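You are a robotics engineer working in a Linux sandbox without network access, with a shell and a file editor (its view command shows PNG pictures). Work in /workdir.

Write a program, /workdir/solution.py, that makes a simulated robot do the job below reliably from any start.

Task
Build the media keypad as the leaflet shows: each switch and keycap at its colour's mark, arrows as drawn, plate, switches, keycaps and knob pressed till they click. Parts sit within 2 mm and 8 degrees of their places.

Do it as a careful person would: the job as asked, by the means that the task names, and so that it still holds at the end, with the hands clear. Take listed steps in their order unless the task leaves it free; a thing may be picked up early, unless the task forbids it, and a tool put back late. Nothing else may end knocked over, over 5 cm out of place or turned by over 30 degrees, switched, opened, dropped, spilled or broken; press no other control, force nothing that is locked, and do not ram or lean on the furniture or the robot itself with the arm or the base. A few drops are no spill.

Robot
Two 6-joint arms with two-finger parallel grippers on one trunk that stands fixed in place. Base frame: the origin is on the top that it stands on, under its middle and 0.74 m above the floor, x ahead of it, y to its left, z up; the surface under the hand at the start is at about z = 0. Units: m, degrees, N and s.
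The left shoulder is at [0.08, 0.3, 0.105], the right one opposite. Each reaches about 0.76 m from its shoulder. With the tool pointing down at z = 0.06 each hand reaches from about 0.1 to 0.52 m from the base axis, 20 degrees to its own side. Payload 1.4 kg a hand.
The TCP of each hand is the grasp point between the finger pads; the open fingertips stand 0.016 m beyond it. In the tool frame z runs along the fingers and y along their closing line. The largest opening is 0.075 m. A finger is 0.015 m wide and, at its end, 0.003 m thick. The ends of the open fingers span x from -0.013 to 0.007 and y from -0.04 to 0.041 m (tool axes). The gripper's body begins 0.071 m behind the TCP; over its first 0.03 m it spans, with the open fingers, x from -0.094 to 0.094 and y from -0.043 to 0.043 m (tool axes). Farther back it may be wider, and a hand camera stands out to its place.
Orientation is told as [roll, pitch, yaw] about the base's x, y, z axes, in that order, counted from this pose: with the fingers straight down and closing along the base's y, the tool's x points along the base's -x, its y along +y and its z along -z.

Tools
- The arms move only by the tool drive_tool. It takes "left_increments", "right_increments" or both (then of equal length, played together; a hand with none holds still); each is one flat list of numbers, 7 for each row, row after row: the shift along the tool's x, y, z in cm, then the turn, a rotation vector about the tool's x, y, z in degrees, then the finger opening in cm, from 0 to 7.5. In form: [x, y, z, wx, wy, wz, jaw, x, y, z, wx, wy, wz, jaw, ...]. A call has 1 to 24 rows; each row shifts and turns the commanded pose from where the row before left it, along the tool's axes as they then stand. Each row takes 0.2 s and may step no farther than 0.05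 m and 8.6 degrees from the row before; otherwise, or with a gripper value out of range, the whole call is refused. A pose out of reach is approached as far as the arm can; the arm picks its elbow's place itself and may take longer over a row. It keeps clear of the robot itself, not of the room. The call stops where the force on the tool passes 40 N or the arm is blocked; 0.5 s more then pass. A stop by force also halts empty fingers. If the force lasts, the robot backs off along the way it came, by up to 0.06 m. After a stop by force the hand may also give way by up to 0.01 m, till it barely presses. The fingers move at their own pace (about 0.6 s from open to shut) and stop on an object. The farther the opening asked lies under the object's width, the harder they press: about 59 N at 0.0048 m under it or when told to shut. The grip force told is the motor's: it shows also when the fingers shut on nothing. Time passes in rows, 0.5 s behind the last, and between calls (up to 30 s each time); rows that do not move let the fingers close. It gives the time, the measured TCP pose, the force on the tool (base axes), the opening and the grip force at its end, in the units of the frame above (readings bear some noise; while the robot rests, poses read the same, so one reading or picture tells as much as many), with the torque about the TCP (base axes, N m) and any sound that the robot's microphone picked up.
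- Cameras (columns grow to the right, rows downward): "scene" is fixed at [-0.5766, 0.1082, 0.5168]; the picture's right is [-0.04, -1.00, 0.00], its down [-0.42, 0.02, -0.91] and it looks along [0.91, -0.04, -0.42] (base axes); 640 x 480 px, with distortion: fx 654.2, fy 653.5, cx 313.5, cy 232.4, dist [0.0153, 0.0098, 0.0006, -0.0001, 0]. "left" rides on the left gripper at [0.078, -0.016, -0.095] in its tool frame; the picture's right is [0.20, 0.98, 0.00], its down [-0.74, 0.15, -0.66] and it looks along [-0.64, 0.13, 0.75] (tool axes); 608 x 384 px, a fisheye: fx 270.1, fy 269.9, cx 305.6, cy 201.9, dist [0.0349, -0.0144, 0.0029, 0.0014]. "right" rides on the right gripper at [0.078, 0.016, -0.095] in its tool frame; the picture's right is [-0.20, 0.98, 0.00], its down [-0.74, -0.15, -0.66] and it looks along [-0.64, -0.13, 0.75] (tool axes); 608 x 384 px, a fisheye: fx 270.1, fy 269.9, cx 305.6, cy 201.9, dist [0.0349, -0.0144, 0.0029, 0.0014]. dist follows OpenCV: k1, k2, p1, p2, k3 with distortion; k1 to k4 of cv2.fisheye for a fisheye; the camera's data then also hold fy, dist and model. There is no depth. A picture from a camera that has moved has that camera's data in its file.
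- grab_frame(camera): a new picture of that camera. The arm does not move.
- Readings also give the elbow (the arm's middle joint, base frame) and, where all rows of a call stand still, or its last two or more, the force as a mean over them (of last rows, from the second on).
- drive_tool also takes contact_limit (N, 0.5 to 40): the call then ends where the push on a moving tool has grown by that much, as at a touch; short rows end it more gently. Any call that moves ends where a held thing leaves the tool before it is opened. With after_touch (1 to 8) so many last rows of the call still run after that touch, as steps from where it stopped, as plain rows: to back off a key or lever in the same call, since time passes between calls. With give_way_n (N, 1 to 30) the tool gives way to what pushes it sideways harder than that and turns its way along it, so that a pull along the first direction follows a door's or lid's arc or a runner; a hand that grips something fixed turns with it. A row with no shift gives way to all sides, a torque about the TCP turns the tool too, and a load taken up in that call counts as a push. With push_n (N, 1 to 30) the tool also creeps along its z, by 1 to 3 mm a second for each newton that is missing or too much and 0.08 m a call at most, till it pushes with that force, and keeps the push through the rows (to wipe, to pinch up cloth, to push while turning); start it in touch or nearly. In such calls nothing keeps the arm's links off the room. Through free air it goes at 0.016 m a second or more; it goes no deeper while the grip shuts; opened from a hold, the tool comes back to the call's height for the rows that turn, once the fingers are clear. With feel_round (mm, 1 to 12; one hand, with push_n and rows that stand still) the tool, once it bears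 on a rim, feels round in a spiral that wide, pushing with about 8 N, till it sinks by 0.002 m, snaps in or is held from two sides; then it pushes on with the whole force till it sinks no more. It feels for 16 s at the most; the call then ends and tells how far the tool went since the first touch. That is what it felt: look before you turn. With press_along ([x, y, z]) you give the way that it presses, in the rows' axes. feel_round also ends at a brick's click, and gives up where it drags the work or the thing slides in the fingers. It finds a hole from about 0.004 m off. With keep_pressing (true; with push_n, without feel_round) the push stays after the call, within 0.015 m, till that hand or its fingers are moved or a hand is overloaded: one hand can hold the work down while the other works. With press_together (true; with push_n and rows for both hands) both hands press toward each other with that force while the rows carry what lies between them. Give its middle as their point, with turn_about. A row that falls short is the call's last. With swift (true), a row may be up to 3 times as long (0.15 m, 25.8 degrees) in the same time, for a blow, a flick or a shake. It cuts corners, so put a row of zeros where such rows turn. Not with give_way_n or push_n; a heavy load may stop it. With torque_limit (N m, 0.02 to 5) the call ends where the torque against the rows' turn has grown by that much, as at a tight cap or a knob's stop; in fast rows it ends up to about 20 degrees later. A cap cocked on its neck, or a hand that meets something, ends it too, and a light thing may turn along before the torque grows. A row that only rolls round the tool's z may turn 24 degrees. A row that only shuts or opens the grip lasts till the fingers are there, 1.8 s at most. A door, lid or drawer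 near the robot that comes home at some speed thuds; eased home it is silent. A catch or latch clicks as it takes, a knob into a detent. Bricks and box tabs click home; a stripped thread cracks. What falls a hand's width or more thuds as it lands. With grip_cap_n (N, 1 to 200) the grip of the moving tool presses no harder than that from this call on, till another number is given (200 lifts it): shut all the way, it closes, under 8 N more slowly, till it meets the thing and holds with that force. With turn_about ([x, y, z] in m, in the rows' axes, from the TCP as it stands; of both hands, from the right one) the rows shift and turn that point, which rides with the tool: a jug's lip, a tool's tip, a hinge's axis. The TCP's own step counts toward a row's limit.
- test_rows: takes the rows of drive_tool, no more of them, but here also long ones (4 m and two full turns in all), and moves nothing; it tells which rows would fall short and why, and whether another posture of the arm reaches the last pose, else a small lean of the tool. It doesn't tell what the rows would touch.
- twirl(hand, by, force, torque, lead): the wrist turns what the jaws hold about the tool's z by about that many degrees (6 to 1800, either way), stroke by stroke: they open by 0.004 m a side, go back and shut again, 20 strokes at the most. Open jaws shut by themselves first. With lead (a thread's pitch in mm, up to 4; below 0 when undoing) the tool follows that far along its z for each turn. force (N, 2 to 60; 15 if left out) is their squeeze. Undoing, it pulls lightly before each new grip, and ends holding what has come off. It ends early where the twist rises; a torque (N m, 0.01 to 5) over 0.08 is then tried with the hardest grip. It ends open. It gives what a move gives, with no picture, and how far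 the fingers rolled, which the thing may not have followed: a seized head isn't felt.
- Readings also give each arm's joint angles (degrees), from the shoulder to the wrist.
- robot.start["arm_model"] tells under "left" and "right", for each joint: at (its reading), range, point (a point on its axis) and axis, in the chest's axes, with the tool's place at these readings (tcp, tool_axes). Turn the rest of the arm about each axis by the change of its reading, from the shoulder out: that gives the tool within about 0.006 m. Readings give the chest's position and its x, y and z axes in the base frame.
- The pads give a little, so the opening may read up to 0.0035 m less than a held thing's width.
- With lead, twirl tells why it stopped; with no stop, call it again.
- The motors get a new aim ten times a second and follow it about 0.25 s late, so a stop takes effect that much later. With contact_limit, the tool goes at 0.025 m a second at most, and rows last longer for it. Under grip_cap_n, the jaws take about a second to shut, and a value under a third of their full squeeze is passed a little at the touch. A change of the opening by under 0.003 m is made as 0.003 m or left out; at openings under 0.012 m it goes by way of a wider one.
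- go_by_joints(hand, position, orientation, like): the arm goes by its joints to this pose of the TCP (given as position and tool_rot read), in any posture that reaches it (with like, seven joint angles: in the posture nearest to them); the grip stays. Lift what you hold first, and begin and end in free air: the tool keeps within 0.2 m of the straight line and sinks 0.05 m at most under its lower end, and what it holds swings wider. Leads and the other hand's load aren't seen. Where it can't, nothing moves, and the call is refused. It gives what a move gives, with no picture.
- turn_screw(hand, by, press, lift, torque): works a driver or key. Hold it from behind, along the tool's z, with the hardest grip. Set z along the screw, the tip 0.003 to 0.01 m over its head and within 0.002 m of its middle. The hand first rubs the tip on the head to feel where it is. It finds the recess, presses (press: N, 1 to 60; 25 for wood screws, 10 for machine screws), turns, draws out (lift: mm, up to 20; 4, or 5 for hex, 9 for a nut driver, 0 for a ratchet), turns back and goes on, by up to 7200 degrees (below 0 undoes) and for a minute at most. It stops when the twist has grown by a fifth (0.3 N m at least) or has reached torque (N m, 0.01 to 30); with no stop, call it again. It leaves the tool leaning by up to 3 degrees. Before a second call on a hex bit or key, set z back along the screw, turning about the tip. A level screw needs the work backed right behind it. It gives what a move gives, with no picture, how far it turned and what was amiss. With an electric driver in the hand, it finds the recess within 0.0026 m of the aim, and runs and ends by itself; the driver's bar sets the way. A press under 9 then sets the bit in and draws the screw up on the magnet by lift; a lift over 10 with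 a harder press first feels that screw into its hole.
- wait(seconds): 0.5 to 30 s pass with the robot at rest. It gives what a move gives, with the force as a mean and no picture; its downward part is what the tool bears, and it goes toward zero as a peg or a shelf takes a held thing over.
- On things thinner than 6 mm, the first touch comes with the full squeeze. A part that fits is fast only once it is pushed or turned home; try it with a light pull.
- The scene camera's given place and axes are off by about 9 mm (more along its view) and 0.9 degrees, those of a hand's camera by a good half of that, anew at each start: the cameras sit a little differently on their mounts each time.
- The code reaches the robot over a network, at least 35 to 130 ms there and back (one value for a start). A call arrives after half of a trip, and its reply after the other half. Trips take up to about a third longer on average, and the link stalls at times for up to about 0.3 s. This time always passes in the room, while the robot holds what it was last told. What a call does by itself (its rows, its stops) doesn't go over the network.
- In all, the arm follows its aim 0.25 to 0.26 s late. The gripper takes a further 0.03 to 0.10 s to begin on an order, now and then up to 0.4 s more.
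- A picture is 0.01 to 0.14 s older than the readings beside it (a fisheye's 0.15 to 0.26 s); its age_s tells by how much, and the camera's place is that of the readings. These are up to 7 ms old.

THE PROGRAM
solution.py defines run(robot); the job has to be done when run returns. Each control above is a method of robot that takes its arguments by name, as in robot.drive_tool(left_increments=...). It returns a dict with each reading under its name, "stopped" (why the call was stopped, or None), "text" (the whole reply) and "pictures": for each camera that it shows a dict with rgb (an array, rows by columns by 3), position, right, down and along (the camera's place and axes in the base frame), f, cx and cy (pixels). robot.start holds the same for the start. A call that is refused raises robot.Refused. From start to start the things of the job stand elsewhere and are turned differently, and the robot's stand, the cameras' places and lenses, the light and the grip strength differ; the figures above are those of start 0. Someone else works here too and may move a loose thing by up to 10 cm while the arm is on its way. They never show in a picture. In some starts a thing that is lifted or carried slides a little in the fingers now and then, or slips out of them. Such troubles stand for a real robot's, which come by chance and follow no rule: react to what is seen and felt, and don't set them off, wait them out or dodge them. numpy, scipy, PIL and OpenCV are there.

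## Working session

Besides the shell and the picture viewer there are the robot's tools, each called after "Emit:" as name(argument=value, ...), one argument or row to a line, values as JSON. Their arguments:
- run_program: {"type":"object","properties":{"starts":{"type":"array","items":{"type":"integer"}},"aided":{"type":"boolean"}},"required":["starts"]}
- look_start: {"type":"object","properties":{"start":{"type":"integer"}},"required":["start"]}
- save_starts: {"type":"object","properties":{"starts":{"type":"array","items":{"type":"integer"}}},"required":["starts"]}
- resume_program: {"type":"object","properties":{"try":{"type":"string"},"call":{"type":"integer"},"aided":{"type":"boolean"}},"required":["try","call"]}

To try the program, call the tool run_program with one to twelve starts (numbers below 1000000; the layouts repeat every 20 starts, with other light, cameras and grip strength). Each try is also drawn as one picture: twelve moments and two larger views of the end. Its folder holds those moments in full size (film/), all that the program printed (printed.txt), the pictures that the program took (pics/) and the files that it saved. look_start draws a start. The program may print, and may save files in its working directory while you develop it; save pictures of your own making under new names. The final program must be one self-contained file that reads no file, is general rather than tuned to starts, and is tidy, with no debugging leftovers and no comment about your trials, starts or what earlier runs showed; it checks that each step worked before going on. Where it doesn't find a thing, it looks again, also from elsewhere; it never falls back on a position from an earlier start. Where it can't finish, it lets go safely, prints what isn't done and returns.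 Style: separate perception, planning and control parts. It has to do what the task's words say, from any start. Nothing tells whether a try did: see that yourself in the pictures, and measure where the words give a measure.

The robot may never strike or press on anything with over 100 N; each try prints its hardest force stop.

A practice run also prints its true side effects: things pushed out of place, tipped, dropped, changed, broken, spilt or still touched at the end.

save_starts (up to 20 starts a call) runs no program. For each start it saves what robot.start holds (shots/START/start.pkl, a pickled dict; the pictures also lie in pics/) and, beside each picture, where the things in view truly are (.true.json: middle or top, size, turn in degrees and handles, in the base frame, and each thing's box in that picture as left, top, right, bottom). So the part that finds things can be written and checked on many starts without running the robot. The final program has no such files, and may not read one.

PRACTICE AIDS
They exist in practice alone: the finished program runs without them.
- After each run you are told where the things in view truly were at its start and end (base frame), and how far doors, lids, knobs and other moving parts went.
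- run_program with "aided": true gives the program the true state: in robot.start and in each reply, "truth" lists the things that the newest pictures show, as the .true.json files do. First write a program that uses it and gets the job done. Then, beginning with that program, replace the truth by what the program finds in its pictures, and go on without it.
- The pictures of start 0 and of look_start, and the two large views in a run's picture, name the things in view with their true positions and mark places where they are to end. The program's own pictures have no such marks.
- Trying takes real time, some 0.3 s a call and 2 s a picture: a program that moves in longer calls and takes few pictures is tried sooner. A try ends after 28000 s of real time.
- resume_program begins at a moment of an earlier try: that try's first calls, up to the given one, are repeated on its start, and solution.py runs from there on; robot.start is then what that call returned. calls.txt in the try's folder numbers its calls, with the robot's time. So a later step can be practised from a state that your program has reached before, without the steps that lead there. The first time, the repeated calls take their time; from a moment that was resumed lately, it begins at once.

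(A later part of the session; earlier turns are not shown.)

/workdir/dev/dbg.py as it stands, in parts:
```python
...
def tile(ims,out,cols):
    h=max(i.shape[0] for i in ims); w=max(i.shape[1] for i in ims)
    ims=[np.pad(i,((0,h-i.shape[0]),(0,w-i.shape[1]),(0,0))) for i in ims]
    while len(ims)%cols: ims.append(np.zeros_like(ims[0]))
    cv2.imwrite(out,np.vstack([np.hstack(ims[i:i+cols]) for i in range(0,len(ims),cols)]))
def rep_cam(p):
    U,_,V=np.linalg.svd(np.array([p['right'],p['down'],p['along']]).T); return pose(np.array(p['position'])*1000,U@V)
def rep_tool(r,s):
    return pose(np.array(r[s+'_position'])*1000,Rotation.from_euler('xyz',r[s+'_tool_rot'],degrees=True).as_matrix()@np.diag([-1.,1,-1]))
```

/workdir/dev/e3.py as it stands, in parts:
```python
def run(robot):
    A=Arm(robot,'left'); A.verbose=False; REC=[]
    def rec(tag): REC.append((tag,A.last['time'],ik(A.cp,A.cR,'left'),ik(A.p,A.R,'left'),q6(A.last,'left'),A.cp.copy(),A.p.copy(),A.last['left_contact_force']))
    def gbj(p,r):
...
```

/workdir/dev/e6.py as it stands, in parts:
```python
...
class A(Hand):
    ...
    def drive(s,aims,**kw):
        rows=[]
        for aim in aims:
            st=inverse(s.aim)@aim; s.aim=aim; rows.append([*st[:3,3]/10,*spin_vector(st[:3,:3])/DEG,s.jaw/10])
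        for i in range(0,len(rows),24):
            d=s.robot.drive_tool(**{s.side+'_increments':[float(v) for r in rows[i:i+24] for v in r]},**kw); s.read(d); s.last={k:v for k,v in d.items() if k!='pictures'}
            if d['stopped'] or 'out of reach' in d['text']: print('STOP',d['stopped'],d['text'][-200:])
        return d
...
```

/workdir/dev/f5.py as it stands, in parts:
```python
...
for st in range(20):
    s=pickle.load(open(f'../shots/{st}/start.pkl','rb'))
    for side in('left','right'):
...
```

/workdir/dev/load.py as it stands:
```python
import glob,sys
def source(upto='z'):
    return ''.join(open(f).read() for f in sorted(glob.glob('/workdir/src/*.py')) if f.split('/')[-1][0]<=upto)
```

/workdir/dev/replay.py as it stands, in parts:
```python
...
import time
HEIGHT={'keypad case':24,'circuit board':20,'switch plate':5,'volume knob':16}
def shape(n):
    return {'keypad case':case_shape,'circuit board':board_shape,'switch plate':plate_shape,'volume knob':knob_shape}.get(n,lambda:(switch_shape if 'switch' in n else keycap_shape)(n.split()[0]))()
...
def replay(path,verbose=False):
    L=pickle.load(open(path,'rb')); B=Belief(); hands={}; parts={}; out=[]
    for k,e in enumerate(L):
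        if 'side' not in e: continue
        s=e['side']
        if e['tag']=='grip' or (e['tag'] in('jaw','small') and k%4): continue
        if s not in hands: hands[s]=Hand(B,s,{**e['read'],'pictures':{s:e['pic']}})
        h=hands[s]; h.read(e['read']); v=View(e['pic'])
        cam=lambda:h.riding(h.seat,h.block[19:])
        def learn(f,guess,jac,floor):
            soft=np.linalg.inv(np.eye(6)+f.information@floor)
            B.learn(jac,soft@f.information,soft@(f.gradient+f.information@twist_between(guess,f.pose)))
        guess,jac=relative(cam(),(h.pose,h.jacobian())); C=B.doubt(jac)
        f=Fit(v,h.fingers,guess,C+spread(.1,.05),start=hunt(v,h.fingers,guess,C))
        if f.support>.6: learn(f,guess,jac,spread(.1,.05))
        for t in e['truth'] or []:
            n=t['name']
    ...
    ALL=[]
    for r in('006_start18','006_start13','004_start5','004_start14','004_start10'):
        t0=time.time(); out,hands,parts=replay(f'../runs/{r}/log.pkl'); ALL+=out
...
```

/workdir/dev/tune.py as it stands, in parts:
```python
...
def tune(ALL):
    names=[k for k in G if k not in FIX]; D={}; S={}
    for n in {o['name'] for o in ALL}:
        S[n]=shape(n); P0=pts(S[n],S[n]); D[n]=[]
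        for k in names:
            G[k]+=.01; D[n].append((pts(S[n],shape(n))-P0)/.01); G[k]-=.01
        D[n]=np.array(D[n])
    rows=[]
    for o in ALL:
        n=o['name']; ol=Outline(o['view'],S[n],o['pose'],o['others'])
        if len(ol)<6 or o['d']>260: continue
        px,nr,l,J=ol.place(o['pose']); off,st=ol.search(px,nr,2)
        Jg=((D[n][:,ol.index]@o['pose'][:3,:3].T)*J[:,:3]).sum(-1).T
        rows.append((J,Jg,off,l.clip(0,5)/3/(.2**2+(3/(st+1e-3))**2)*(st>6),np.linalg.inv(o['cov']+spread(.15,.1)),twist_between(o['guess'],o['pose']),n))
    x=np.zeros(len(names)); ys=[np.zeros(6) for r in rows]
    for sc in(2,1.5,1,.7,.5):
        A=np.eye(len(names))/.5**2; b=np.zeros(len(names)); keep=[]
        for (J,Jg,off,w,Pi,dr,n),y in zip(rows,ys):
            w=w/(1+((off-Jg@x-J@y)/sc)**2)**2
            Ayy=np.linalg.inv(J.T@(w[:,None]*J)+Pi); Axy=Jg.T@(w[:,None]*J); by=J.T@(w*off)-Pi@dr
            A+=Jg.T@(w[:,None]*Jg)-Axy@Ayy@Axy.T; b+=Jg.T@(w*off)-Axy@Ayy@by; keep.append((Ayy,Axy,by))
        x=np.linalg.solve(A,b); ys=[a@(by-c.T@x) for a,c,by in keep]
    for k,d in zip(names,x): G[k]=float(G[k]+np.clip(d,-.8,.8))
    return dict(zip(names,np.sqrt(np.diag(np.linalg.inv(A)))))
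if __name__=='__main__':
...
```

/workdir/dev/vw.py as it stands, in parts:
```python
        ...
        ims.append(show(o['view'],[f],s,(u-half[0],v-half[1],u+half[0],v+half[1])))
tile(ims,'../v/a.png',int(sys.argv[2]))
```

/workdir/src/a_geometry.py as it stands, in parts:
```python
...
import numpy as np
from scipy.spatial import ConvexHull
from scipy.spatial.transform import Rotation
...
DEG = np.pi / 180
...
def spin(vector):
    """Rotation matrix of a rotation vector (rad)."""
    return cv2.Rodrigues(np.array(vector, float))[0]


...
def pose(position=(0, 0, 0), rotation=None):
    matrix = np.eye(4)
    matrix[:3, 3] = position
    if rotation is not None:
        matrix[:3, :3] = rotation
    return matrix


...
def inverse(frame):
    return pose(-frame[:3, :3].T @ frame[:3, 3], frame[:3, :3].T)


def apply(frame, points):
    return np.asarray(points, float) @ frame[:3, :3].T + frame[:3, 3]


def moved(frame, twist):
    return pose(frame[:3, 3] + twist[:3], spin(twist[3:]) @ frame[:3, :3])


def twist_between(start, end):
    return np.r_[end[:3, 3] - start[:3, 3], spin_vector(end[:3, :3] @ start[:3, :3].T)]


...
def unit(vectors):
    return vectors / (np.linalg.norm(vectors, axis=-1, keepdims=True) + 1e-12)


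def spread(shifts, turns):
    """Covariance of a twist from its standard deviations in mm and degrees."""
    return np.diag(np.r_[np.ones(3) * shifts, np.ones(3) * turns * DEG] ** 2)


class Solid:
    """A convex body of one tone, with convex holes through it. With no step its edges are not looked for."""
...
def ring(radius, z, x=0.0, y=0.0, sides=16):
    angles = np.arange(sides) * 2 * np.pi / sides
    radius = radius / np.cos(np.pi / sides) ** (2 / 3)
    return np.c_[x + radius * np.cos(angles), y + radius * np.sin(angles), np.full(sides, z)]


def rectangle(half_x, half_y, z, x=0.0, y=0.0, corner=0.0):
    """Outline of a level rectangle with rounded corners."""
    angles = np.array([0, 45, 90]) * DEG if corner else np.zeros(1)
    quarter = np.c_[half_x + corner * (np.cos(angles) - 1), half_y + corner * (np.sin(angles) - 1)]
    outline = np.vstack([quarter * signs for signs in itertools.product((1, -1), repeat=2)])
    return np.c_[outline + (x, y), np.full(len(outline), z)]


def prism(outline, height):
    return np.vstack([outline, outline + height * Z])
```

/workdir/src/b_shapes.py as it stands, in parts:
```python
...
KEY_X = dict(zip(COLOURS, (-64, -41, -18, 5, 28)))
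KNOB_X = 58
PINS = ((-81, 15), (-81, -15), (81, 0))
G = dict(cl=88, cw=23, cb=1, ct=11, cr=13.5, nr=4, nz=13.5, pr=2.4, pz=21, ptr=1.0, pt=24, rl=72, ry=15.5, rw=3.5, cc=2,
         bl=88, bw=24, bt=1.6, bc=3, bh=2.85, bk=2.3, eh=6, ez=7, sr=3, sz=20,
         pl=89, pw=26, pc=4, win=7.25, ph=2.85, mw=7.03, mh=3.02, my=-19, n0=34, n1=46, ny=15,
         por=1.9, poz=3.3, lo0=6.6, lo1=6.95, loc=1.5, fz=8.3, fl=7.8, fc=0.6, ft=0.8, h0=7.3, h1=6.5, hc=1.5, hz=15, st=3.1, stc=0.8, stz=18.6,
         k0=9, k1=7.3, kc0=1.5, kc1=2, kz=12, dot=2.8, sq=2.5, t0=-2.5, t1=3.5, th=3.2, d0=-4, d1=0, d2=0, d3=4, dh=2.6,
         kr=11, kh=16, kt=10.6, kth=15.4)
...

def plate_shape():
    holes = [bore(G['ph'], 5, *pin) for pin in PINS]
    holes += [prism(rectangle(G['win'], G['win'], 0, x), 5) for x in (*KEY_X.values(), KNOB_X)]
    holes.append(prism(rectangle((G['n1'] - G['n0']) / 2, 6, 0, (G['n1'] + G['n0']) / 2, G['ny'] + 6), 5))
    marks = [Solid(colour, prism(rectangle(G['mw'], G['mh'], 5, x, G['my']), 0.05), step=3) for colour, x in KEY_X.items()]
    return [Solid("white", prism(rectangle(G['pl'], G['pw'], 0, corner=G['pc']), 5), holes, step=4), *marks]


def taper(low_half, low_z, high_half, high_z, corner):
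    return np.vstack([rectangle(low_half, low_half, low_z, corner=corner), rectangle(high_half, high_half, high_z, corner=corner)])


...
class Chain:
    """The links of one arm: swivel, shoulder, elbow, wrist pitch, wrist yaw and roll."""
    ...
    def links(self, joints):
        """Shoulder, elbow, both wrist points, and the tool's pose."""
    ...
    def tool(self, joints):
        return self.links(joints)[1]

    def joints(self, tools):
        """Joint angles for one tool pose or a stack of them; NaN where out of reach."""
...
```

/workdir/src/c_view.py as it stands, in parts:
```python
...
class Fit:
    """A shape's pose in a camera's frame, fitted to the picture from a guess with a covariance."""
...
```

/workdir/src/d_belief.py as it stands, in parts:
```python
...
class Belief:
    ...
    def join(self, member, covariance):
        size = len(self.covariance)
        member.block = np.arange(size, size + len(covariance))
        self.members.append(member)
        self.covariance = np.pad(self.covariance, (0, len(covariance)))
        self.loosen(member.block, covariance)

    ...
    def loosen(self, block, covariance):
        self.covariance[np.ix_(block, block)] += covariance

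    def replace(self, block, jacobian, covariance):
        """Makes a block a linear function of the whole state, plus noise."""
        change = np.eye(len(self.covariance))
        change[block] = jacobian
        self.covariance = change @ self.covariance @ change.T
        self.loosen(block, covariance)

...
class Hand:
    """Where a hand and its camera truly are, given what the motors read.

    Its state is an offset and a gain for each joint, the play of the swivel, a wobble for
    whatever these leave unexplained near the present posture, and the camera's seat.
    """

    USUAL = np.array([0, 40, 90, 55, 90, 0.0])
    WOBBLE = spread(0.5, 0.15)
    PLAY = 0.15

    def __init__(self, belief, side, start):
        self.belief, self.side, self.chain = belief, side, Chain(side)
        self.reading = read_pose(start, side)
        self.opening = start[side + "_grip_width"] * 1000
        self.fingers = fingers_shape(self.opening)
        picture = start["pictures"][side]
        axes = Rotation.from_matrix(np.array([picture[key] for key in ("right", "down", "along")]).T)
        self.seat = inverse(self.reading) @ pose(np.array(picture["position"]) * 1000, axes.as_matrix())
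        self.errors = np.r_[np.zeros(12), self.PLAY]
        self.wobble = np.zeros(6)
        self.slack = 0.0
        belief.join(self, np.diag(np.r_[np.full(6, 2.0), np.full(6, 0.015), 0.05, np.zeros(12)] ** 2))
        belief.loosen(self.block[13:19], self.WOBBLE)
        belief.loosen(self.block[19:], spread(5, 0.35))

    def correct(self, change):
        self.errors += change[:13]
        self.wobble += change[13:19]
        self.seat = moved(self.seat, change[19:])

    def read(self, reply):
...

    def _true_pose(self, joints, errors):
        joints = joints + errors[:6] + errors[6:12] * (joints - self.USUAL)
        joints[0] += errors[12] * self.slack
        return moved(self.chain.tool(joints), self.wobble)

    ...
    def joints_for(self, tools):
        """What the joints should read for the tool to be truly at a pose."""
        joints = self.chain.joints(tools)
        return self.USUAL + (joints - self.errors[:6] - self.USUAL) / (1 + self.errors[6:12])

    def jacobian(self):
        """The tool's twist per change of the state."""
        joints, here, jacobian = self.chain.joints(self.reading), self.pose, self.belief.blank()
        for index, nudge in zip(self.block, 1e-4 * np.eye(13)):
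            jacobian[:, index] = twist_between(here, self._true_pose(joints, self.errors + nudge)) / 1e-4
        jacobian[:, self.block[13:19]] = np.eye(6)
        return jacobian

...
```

```bash
cd /workdir/dev; cat > m1.py <<'E'
from replay import *
import replay as RP
RP.G.update(pickle.load(open('G.pkl','rb')))
Hand.WOBBLE=spread(3,.7)
OUT={}
for st in(10,18,7):
    path=f'../runs/008_start{st}/log.pkl'; out,hands,parts=replay(path); h=hands['left']; L=pickle.load(open(path,'rb'))
    M=[]
    for o in out:
        if o['name'] in('switch plate','circuit board') and o['support']>.75 and o['fit'].length>450 and o['d']<330:
            f=Fit(o['view'],shape(o['name']),o['pose'],spread(5,3),o['others'],reaches=(2,1.5,1.5)); M.append((o['k'],o['name'],f.pose,f.information))
    Q=np.array([h.chain.joints(rep_tool(e['read'],'left')) for e in L]); QA=np.array([h.chain.joints(e['aim']) for e in L])
    OUT[st]=dict(M=M,Q=Q,QA=QA,seat=h.seat,err=h.errors,P={n:parts[n].pose for n in('switch plate','circuit board')}); print(st,len(M),h.errors)
pickle.dump(OUT,open('m1.pkl','wb'))
E
OMP_NUM_THREADS=1 python m1.py
cat > m2.py <<'E'
from load import *; exec(source('d')); exec(open('dbg.py').read())
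from scipy.optimize import least_squares
OUT=pickle.load(open('m1.pkl','rb')); ch=Chain('left')
def frames(q):
    pts,T=ch.links(q); H=spin(Z*-q[0]*DEG); R4=H@spin(Y*(q[1]+q[2]+q[3])*DEG)
    ax=[-Z,H[:,1],H[:,1],H[:,1],-R4[:,0],-T[:3,2]]; org=[ch.foot,pts[0],pts[1],pts[2],pts[3],pts[3]]
    return T,np.array(ax),np.array(org),pts
def torque(q):
    T,ax,org,p=frames(q); com=[((p[0]+p[1])/2,1.4,1),((p[1]+p[2])/2,1.0,2),((p[2]+p[3])/2,.45,3),(p[3]+T[:3,2]*20,.35,4),(apply(T,[-30,0,-100]),.75,5)]
    return np.array([sum(ax[j]@np.cross(c-org[j],[0,0,-9.81*m]) for c,m,l in com if l>=j)/1000 for j in range(6)])
for st,D in OUT.items():
    Q=D['Q']; TQ=np.array([torque(q) for q in Q]); SG=np.sign(np.diff(np.vstack([Q[:1],Q]),axis=0)); FR=[frames(q) for q in Q]
    U=Hand.USUAL
    feats={'off':lambda k:np.ones(6),'gain':lambda k:(Q[k]-U)/50,'play':lambda k:SG[k],'torque':lambda k:TQ[k]/(TQ.std(0)+1e-6),'tsign':lambda k:np.tanh(TQ[k]/.03),'quad':lambda k:((Q[k]-U)/50)**2,'cube':lambda k:((Q[k]-U)/50)**3,
     'sin':lambda k:np.sin(Q[k]*DEG),'cos':lambda k:np.cos(Q[k]*DEG),'sin2':lambda k:np.sin(2*Q[k]*DEG),'cos2':lambda k:np.cos(2*Q[k]*DEG)}
    def solve(use,geo=False,show=False):
        F=np.array([[feats[u](k) for u in use] for k in range(len(Q))]); nf=len(use)*6
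        W=[np.linalg.cholesky(np.linalg.inv(np.linalg.inv(I)+spread(.15,.04))).T for k,n,T,I in D['M']]
        def tools(x):
            out=[]
            for k in range(len(Q)):
                T=ch.tool(Q[k]+(F[k]*x[:nf].reshape(-1,6)).sum(0))
                if geo:
                    g=x[nf+18:]; T0,ax,org,p=FR[k]; H=spin(Z*-Q[k][0]*DEG)
                    dp=sum(g[i]*unit(p[i+1]-p[i]) for i in range(3))+H@np.array([g[3],g[4],0]); w=np.zeros(3)
                    for i,(a,o) in enumerate([(H[:,0],p[0]),(unit(p[1]-p[0]),p[1]),(unit(p[2]-p[1]),p[2]),(np.cross(ax[1],unit(p[2]-p[1])),p[2]),(np.cross(ax[1],unit(p[1]-p[0])),p[1]),(unit(p[3]-p[2]),p[3])]):
                        w=w+a*g[5+i]*DEG; dp=dp+np.cross(a*g[5+i]*DEG,T0[:3,3]-o)
                    T=moved(T,np.r_[dp,w])
                out.append(T)
            return out
        def res(x,raw=False):
            T=tools(x); seat=moved(D['seat'],x[nf:nf+6]*[1,1,1,DEG,DEG,DEG]); P={n:moved(p,x[nf+6+6*i:nf+12+6*i]*[1,1,1,DEG,DEG,DEG]) for i,(n,p) in enumerate(D['P'].items())}
            E=[twist_between(inverse(T[k]@seat)@P[n],M) for k,n,M,I in D['M']]
            if raw: return np.array(E)
            return np.r_[np.concatenate([w@e for w,e in zip(W,E)]),x/3]
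        r=least_squares(res,np.zeros(nf+18+11*geo),max_nfev=5,loss='soft_l1'); E=res(r.x,True)
        print(st,use,geo,'cost',round(r.cost),'mm',np.median(abs(E[:,:3]),0)*1.5,'deg',np.median(abs(E[:,3:]),0)*1.5/DEG)
        if show: print(r.x[:nf].reshape(-1,6),'seat',r.x[nf:nf+6],r.x[nf+18:])
    exec(sys.argv[1])
E
OMP_NUM_THREADS=1 python m2.py "solve(['off','gain','play']); solve(['off','gain','play','torque']); solve(['off','gain','play','quad','cube'],show=True);solve(['off','gain','play'],True)"
```

```text
10 76 [ 0.66 -0.57  0.32 -0.83  1.04 -0.09  0.01  0.01 -0.   -0.01 -0.01 -0.    0.15]
18 72 [-0.24  1.36 -1.75  2.72 -1.3   1.06 -0.02 -0.03 -0.01 -0.01  0.    0.    0.15]
7 75 [-0.26  0.27 -0.33  0.46 -0.35  1.44  0.    0.   -0.   -0.01 -0.   -0.    0.15]
10 ['off', 'gain', 'play'] False cost 1881 mm [1.01 1.45 1.39] deg [0.3  0.43 0.17]
10 ['off', 'gain', 'play', 'torque'] False cost 4403 mm [3.22 3.73 1.84] deg [0.69 0.41 0.55]
10 ['off', 'gain', 'play', 'quad', 'cube'] False cost 2396 mm [1.53 1.57 1.66] deg [0.32 0.4  0.26]
[[ 0.33 -0.13 -0.19 -0.41  0.54 -0.22]
 [ 0.27  0.15 -0.   -0.25 -0.24 -0.04]
 [-0.13  0.03  0.   -0.04 -0.19 -0.01]
 [ 0.17 -0.15  0.04 -0.11  0.05  0.04]
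 [ 0.12  0.15  0.05 -0.06 -0.05 -0.01]] seat [-0.05  0.04 -0.02 -0.13 -0.35  0.16] []
10 ['off', 'gain', 'play'] True cost 2086 mm [1.18 1.19 1.82] deg [0.33 0.34 0.22]
18 ['off', 'gain', 'play'] False cost 3357 mm [2.45 2.89 2.36] deg [0.43 0.44 0.38]
18 ['off', 'gain', 'play', 'torque'] False cost 8712 mm [5.54 4.18 5.08] deg [1.78 1.48 1.65]
18 ['off', 'gain', 'play', 'quad', 'cube'] False cost 3177 mm [1.92 2.03 1.61] deg [0.63 0.56 0.55]
[[ 0.28  0.22  0.03  0.88 -0.84  0.51]
 [-0.33 -0.3  -0.14  0.15  0.06 -0.02]
 [-0.16 -0.07 -0.08 -0.3   0.07 -0.  ]
 [ 0.3   0.39 -0.06  0.09 -0.03  0.02]
 [-0.28 -0.5  -0.04  0.03  0.06  0.03]] seat [-0.03 -0.   -0.19  0.13 -0.01 -0.51] []
18 ['off', 'gain', 'play'] True cost 3953 mm [3.33 2.93 2.35] deg [0.54 0.57 0.52]
7 ['off', 'gain', 'play'] False cost 1087 mm [0.87 0.57 0.92] deg [0.36 0.3  0.21]
7 ['off', 'gain', 'play', 'torque'] False cost 1479 mm [1.12 1.07 1.  ] deg [0.42 0.39 0.29]
7 ['off', 'gain', 'play', 'quad', 'cube'] False cost 1633 mm [1.42 0.83 1.25] deg [0.32 0.48 0.31]
[[-0.27 -0.08 -0.03  0.14 -0.27  0.51]
 [ 0.02  0.04 -0.   -0.05  0.    0.01]
 [-0.14 -0.06 -0.01 -0.03 -0.03  0.12]
 [-0.05 -0.01  0.   -0.01 -0.05  0.12]
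 [ 0.02 -0.    0.01 -0.01  0.01  0.  ]] seat [-0.01 -0.06 -0.06  0.25 -0.11 -0.38] []
7 ['off', 'gain', 'play'] True cost 1303 mm [1.08 0.66 1.08] deg [0.33 0.33 0.22]
```

```bash
cd /workdir/dev; python - <<'E'
s=open('m2.py').read()
s=s.replace("r=least_squares(res,np.zeros(nf+18+11*geo),max_nfev=5,loss='soft_l1'); E=res(r.x,True)","""x=np.zeros(nf+18+11*geo)
        for it in range(8):
            f=res(x)
            if it in(0,2): J=np.array([(res(x+1e-4*e)-f)/1e-4 for e in np.eye(len(x))]).T
            w=1/np.sqrt(1+f*f*(it>0)/4); x=x-np.linalg.solve(J.T@(w[:,None]*J),J.T@(w*f))
        class r: pass
        r.x=x; r.cost=(4*(np.sqrt(1+f*f/4)-1)).sum(); E=res(x,True)""")
open('m2.py','w').write(s)
E
OMP_NUM_THREADS=1 python m2.py "solve(['off','gain','play']); solve(['off','gain','play','torque']); solve(['off','gain','play','quad','cube'],show=st==18);solve(['off','gain','play'],True);solve(['off','gain','play','tsign'])"
```

```text
10 ['off', 'gain', 'play'] False cost 597 mm [0.38 0.28 0.4 ] deg [0.15 0.15 0.14]
10 ['off', 'gain', 'play', 'torque'] False cost 511 mm [0.31 0.27 0.32] deg [0.15 0.15 0.12]
10 ['off', 'gain', 'play', 'quad', 'cube'] False cost 556 mm [0.32 0.27 0.39] deg [0.15 0.18 0.14]
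10 ['off', 'gain', 'play'] True cost 545 mm [0.35 0.26 0.37] deg [0.13 0.15 0.12]
10 ['off', 'gain', 'play', 'tsign'] False cost 531 mm [0.29 0.29 0.37] deg [0.14 0.15 0.13]
18 ['off', 'gain', 'play'] False cost 745 mm [0.4  0.29 0.46] deg [0.17 0.16 0.12]
18 ['off', 'gain', 'play', 'torque'] False cost 671 mm [0.35 0.32 0.47] deg [0.16 0.15 0.11]
18 ['off', 'gain', 'play', 'quad', 'cube'] False cost 680 mm [0.32 0.28 0.48] deg [0.15 0.17 0.11]
[[ 1.11  0.2   0.15  4.32 -0.59  0.62]
 [ 0.1   0.09 -0.31 -0.69 -0.63  0.02]
 [-0.16 -0.03 -0.03 -0.02 -0.02 -0.04]
 [ 0.1  -0.04  0.48 -0.84 -0.08 -0.01]
 [ 0.08 -0.01 -0.4   0.84  0.73 -0.01]] seat [-0.99 -0.12 -0.74  0.13 -0.14 -0.14] []
18 ['off', 'gain', 'play'] True cost 705 mm [0.39 0.28 0.49] deg [0.15 0.16 0.12]
18 ['off', 'gain', 'play', 'tsign'] False cost 562 mm [0.29 0.27 0.35] deg [0.2  0.15 0.09]
7 ['off', 'gain', 'play'] False cost 756 mm [0.34 0.25 0.56] deg [0.22 0.23 0.12]
7 ['off', 'gain', 'play', 'torque'] False cost 645 mm [0.37 0.27 0.54] deg [0.25 0.2  0.09]
7 ['off', 'gain', 'play', 'quad', 'cube'] False cost 696 mm [0.28 0.29 0.49] deg [0.24 0.23 0.12]
7 ['off', 'gain', 'play'] True cost 667 mm [0.37 0.25 0.53] deg [0.27 0.2  0.1 ]
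7 ['off', 'gain', 'play', 'tsign'] False cost 627 mm [0.25 0.27 0.52] deg [0.24 0.22 0.1 ]
```

```bash
cd /workdir/dev; sed -i "s/        if show: print(r.x\[:nf\].reshape(-1,6),'seat',r.x\[nf:nf+6\],r.x\[nf+18:\])/        if show:\n            print(r.x[:nf].reshape(-1,6),'seat',r.x[nf:nf+6],r.x[nf+18:])\n            for i,(n,p) in enumerate(D['P'].items()): p=moved(p,x[nf+6+6*i:nf+12+6*i]*[1,1,1,DEG,DEG,DEG]); print(n,p[:3,3],p[:2,2]\/DEG,np.arctan2(p[1,0],p[0,0])\/DEG)/" m2.py; OMP_NUM_THREADS=1 python m2.py "print(TQ.std(0)); solve(['off','play','torque','tsign'],show=True); solve(['off','gain','play','torque','tsign']);  solve(['off','play','tsign'])"
```

```text
[0.   1.7  0.38 0.36 0.16 0.03]
10 ['off', 'play', 'torque', 'tsign'] False cost 530 mm [0.27 0.27 0.42] deg [0.14 0.14 0.11]
[[ 0.89  0.28 -0.37 -1.73  1.19 -0.39]
 [-0.14 -0.   -0.   -0.   -0.05 -0.03]
 [ 0.    0.05  0.02  0.12  0.1  -0.01]
 [ 0.    0.28 -0.37  0.04  0.06  0.08]] seat [-0.41  0.26 -0.18  0.14 -0.11 -0.04] []
switch plate [351.32 233.25  10.59] [ 0.8  -0.08] -92.66203272676059
circuit board [189.96 320.91  -0.95] [0.04 0.04] -97.82219103847919
10 ['off', 'gain', 'play', 'torque', 'tsign'] False cost 485 mm [0.27 0.27 0.32] deg [0.15 0.15 0.11]
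10 ['off', 'play', 'tsign'] False cost 645 mm [0.3  0.32 0.52] deg [0.16 0.16 0.13]
[0.   1.46 0.46 0.4  0.16 0.03]
18 ['off', 'play', 'torque', 'tsign'] False cost 565 mm [0.24 0.28 0.33] deg [0.2  0.15 0.11]
[[ 1.1   0.04  0.33  3.2  -0.59  0.52]
 [-0.16 -0.03 -0.02 -0.01 -0.01 -0.01]
 [ 0.    0.07  0.01  0.12  0.11 -0.02]
 [ 0.    0.04  0.33  0.14  0.06  0.07]] seat [-0.79 -0.08 -0.8   0.14 -0.09 -0.17] []
switch plate [325.16 465.07  12.38] [0.99 0.08] -92.92150533360837
circuit board [139.35 461.68   4.71] [-0.83  0.69] -21.115917733952827
18 ['off', 'gain', 'play', 'torque', 'tsign'] False cost 547 mm [0.25 0.27 0.37] deg [0.19 0.14 0.11]
18 ['off', 'play', 'tsign'] False cost 669 mm [0.33 0.45 0.39] deg [0.2  0.18 0.11]
[0.   1.61 0.37 0.32 0.2  0.03]
7 ['off', 'play', 'torque', 'tsign'] False cost 605 mm [0.25 0.27 0.47] deg [0.25 0.2  0.08]
[[-0.13  0.3  -0.    0.4  -0.18  1.39]
 [-0.15 -0.01 -0.   -0.02 -0.04 -0.04]
 [ 0.    0.03 -0.01  0.11  0.06  0.05]
 [ 0.    0.3  -0.    0.07  0.08 -0.02]] seat [-0.5  -0.46 -1.17  0.11 -0.12 -0.29] []
switch plate [368.54 339.84  10.94] [ 1.04 -0.04] -68.73367772912242
circuit board [163.9  443.71   0.4 ] [1.25 0.17] -42.99583754180795
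7 ['off', 'gain', 'play', 'torque', 'tsign'] False cost 578 mm [0.29 0.25 0.5 ] deg [0.26 0.19 0.09]
7 ['off', 'play', 'tsign'] False cost 669 mm [0.29 0.33 0.48] deg [0.21 0.19 0.1 ]
```

```bash
cd /workdir/dev; python - <<'E'
s=open('../src/d_belief.py').read()
s=s.replace("""    Its state is an offset and a gain for each joint, the play of the swivel, a wobble for
    whatever these leave unexplained near the present posture, and the camera's seat.""","""    Its state is an offset and a gain for each joint, the play of the swivel, the twist of the
    arm's foot, a wobble for what these leave unexplained near the present posture, and the
    camera's seat on the tool.""")
s=s.replace("""        self.errors = np.r_[np.zeros(12), self.PLAY]""","""        self.errors = np.r_[np.zeros(12), self.PLAY, np.zeros(6)]""")
s=s.replace("""        belief.join(self, np.diag(np.r_[np.full(6, 2.0), np.full(6, 0.015), 0.05, np.zeros(12)] ** 2))
        belief.loosen(self.block[13:19], self.WOBBLE)
        belief.loosen(self.block[19:], spread(5, 0.35))""","""        joint_doubt = np.diag(np.r_[1, 0.5, 0.5, 2, 2, 2, np.full(6, 0.004), 0.02] ** 2)
        belief.join(self, block_diag(joint_doubt, spread((7, 7, 3), 0.6), self.WOBBLE, spread(5, 0.35)))
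        self.wobble_block, self.seat_block = self.block[19:25], self.block[25:]""")
s=s.replace("change[:13]","change[:19]").replace("change[13:19]","change[19:25]").replace("moved(self.seat, change[19:])","moved(self.seat, change[25:])").replace("self.block[13:19]","self.wobble_block").replace("np.eye(13)","np.eye(19)")
s=s.replace("return moved(self.chain.tool(joints), self.wobble)","return moved(self._foot_error(errors) @ self.chain.tool(joints), self.wobble)")
s=s.replace("    def _true_pose(","""    def _foot_error(self, errors):
        return moved(pose(self.chain.foot), errors[13:]) @ pose(-self.chain.foot)

    def _true_pose(""")
s=s.replace("joints = self.chain.joints(tools)","joints = self.chain.joints(inverse(self._foot_error(self.errors)) @ tools)")
open('../src/d_belief.py','w').write(s)
s=open('../src/a_geometry.py').read().replace("from scipy.spatial import C","from scipy.linalg import block_diag\nfrom scipy.spatial import C"); open('../src/a_geometry.py','w').write(s)
s=open('../src/b_shapes.py').read()
a=s.index('def plate_shape'); b=s.index('def taper')
s=s[:a]+'''def plate_shape():
    low = 5 - G['pth']
    holes = [prism(ring(G['ph'], low, *pin, 12), G['pth']) for pin in PINS]
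    holes += [np.vstack([rectangle(G['win0'], G['win0'], low, x), rectangle(G['win'], G['win'], 5, x)]) for x in (*KEY_X.values(), KNOB_X)]
    holes.append(prism(rectangle((G['n1'] - G['n0']) / 2, 6, low, (G['n1'] + G['n0']) / 2, G['ny'] + 6), G['pth']))
    marks = [Solid(colour, prism(rectangle(G['mw'], G['mh'], 5, x, G['my']), G['mz']), step=3) for colour, x in KEY_X.items()]
    return [Solid("white", prism(rectangle(G['pl'], G['pw'], low, corner=G['pc']), G['pth']), holes, step=4), *marks]


'''+s[b:]
s=s.replace("pl=89,","pth=5, win0=7.25, mz=0.1, pl=89,")
open('../src/b_shapes.py','w').write(s)
s=open('replay.py').read().replace("h.block[19:]","h.seat_block"); open('replay.py','w').write(s)
s=open('tune.py').read().replace("'004_start10')","'004_start10','008_start10','008_start18','008_start7')").replace("G[k]=float(G[k]+np.clip(d,-.8,.8))","G[k]=float(G[k]+np.clip(d,-.8,.8))\n    G['mz']=max(G['mz'],.03)"); open('tune.py','w').write(s)
import pickle
G=pickle.load(open('G.pkl','rb')); G.update(cb=3); pickle.dump(G,open('G.pkl','wb'))
E
time OMP_NUM_THREADS=1 python tune.py 4 poz,por,lo0,fc,stc,cc,ptr,pt,kt,cb
```

```text
blue key switch 29 0.88 4.0; blue keycap 9 0.95 3.0; circuit board 161 0.96 2.5; green keycap 37 0.97 1.6; keypad case 85 0.9 3.2; purple key switch 23 0.81 1.8; purple keycap 7 0.95 2.2; red key switch 10 0.83 2.1; red keycap 9 1.0 1.9; switch plate 314 0.97 3.8; volume knob 23 1.0 3.3; yellow key switch 22 0.83 1.7; yellow keycap 11 0.98 3.7; 
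cl=87.31(0.02) cw=22.51(0.02) ct=12.04(0.03) cr=15.34(0.05) nr=3.66(0.01) nz=15.66(0.03) pr=2.16(0.01) pz=21.97(0.05) rl=71.86(0.20) ry=15.61(0.09) rw=3.49(0.11) bl=87.98(0.02) bw=23.90(0.01) bt=0.61(0.03) bc=3.01(0.04) bh=2.87(0.01) bk=2.26(0.01) eh=5.80(0.50) ez=6.66(0.50) sr=2.95(0.04) sz=16.62(0.09) pth=5.27(0.01) win0=7.36(0.00) mz=0.03(0.01) pl=88.97(0.00) pw=26.00(0.00) pc=3.50(0.01) win=7.15(0.00) ph=2.92(0.01) mw=6.95(0.00) mh=2.94(0.00) my=-18.98(0.00) n0=33.99(0.01) n1=46.08(0.01) ny=15.02(0.01) lo1=6.97(0.03) loc=0.94(0.05) fz=7.56(0.01) fl=7.68(0.01) ft=1.09(0.04) h0=7.66(0.02) h1=6.58(0.01) hc=1.84(0.05) hz=13.95(0.01) st=2.63(0.01) stz=17.98(0.02) k0=9.03(0.01) k1=7.71(0.01) kc0=2.23(0.05) kc1=1.95(0.05) kz=10.93(0.02) dot=3.10(0.03) sq=2.85(0.03) t0=-2.18(0.02) t1=3.28(0.04) th=4.25(0.04) d0=-4.04(0.03) d1=-0.29(0.07) d2=0.23(0.04) d3=4.04(0.06) dh=2.88(0.06) kr=10.64(0.01) kh=14.10(0.50) kth=14.89(0.03)
{'../runs/006_start18/log.pkl': array([0.03, 0.01, 1.  , 4.92]), '../runs/006_start13/log.pkl': array([ 0.11, -0.04,  0.99, 11.63]), '../runs/004_start5/log.pkl': array([-0.  ,  0.01,  1.  ,  0.87]), '../runs/004_start10/log.pkl': array([0.  , 0.  , 1.  , 0.75]), '../runs/008_start10/log.pkl': array([0.  , 0.  , 1.  , 0.69]), '../runs/008_start18/log.pkl': array([0.03, 0.  , 1.  , 3.8 ]), '../runs/008_start7/log.pkl': array([-0.  ,  0.  ,  1.  ,  0.44])}
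real	3m42.314s
user	3m39.573s
sys	0m4.067s
```

```bash
cd /workdir/dev; cat > k1.py <<'E'
from load import *; exec(source('d')); exec(open('dbg.py').read())
ch=Chain('left')
def jac(q): T=ch.tool(q); return np.array([twist_between(T,ch.tool(q+e*1e-3))/(1e-3*DEG) for e in np.eye(6)]).T*np.r_[[1e-3]*3,[1]*3][:,None]
for st in(10,18,7):
    L=pickle.load(open(f'../runs/008_start{st}/log.pkl','rb'))
    Q=np.array([ch.joints(rep_tool(e['read'],'left')) for e in L]); A=np.array([ch.joints(e['aim']) for e in L])
    TAU=np.array([-jac(q).T@np.r_[e['read']['left_contact_force'],e['read']['left_torque']] for q,e in zip(Q,L)])
    D=A-Q; S=np.sign(np.diff(np.vstack([Q[:1],Q]),axis=0))
    print(st,'K',np.array([np.polyfit(D[:,j]*DEG,TAU[:,j],1) for j in range(6)]).T,'r',np.array([np.corrcoef(D[:,j],TAU[:,j])[0,1] for j in range(6)]))
    fit=np.array([np.polyfit(S[1:,j],D[1:,j],1) for j in range(6)]).T
    print(' lag,bias',fit,'sd',(D-S*fit[0]-fit[1])[1:].std(0), 'first/last',(D-S*fit[0])[:20].mean(0),(D-S*fit[0])[-20:].mean(0))
E
python k1.py
```

```text
10 K [[ 7.52 -5.35 39.21 -0.37  0.82  2.39]
 [ 0.02 -0.04 -0.07 -0.01  0.01 -0.  ]] r [ 0.29 -0.2   0.62 -0.01  0.06  0.44]
 lag,bias [[ 0.25  0.26  0.32  0.2   0.39  0.39]
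 [ 0.03 -0.19  0.03  0.19  0.03  0.04]] sd [0.27 0.26 0.23 0.27 0.17 0.31] first/last [-0.04 -0.05 -0.01  0.02 -0.04 -0.03] [ 0.11 -0.24  0.08  0.33  0.04  0.14]
18 K [[  8.81 -12.42  46.9  -12.11   1.61   0.41]
 [ -0.05   0.02   0.07  -0.04   0.02   0.01]] r [ 0.2  -0.44  0.79 -0.24  0.11  0.05]
 lag,bias [[ 0.17  0.34  0.4   0.26  0.32  0.28]
 [ 0.06  0.16 -0.15 -0.06  0.11  0.05]] sd [0.19 0.22 0.25 0.22 0.18 0.23] first/last [ 0.03  0.27 -0.17  0.04  0.14  0.08] [ 0.02  0.15 -0.2  -0.06  0.14 -0.01]
7 K [[  8.6   -4.83  44.49 -12.2    0.17   2.14]
 [ -0.07  -0.02   0.07   0.02   0.     0.  ]] r [ 0.22 -0.19  0.76 -0.21  0.01  0.31]
 lag,bias [[ 0.17  0.34  0.37  0.19  0.39  0.32]
 [ 0.16 -0.03 -0.12  0.14  0.09  0.22]] sd [0.21 0.21 0.27 0.22 0.16 0.25] first/last [ 0.05 -0.06 -0.06  0.07  0.1   0.08] [ 0.3  -0.03 -0.13  0.22  0.12  0.34]
```

```bash
cd /workdir/dev; cat > g1.py <<'E'
from load import *; exec(source('d')); exec(open('dbg.py').read())
ims=[]
for st in (0,3,5,9,12,16):
    s=pickle.load(open(f'../shots/{st}/start.pkl','rb')); p=s['pictures']['scene']; C=inverse(rep_cam(p))
    im=cv2.resize((255*(p['rgb'][:,:,::-1]/255.)**.6).astype(np.uint8),None,fx=1.25,fy=1.25,interpolation=cv2.INTER_CUBIC)
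    def pr(P): c=apply(C,P); return ((c[:,:2]/c[:,2:]*[p['f'],p['fy']]+[p['cx'],p['cy']])*1.25).astype(np.int32)
    for r,z in((50,0),(50,45),(25,100),(25,200),(25,300)): cv2.polylines(im,[pr(ring(r,z))],True,(0,255,0))
    for side in('left','right'):
        T=rep_tool(s,side)
        for z in(-71,-101): cv2.polylines(im,[pr(apply(T,[(-94,-43,z),(94,-43,z),(94,43,z),(-94,43,z)]))],True,(0,0,255))
        cv2.circle(im,tuple(pr(apply(T,[(78,16 if side=='right' else -16,-95)]))[0]),3,(255,255,0),-1)
    ims.append(im)
tile(ims,'../v/a.png',2)
E
python g1.py
```

```text
(no output)
```

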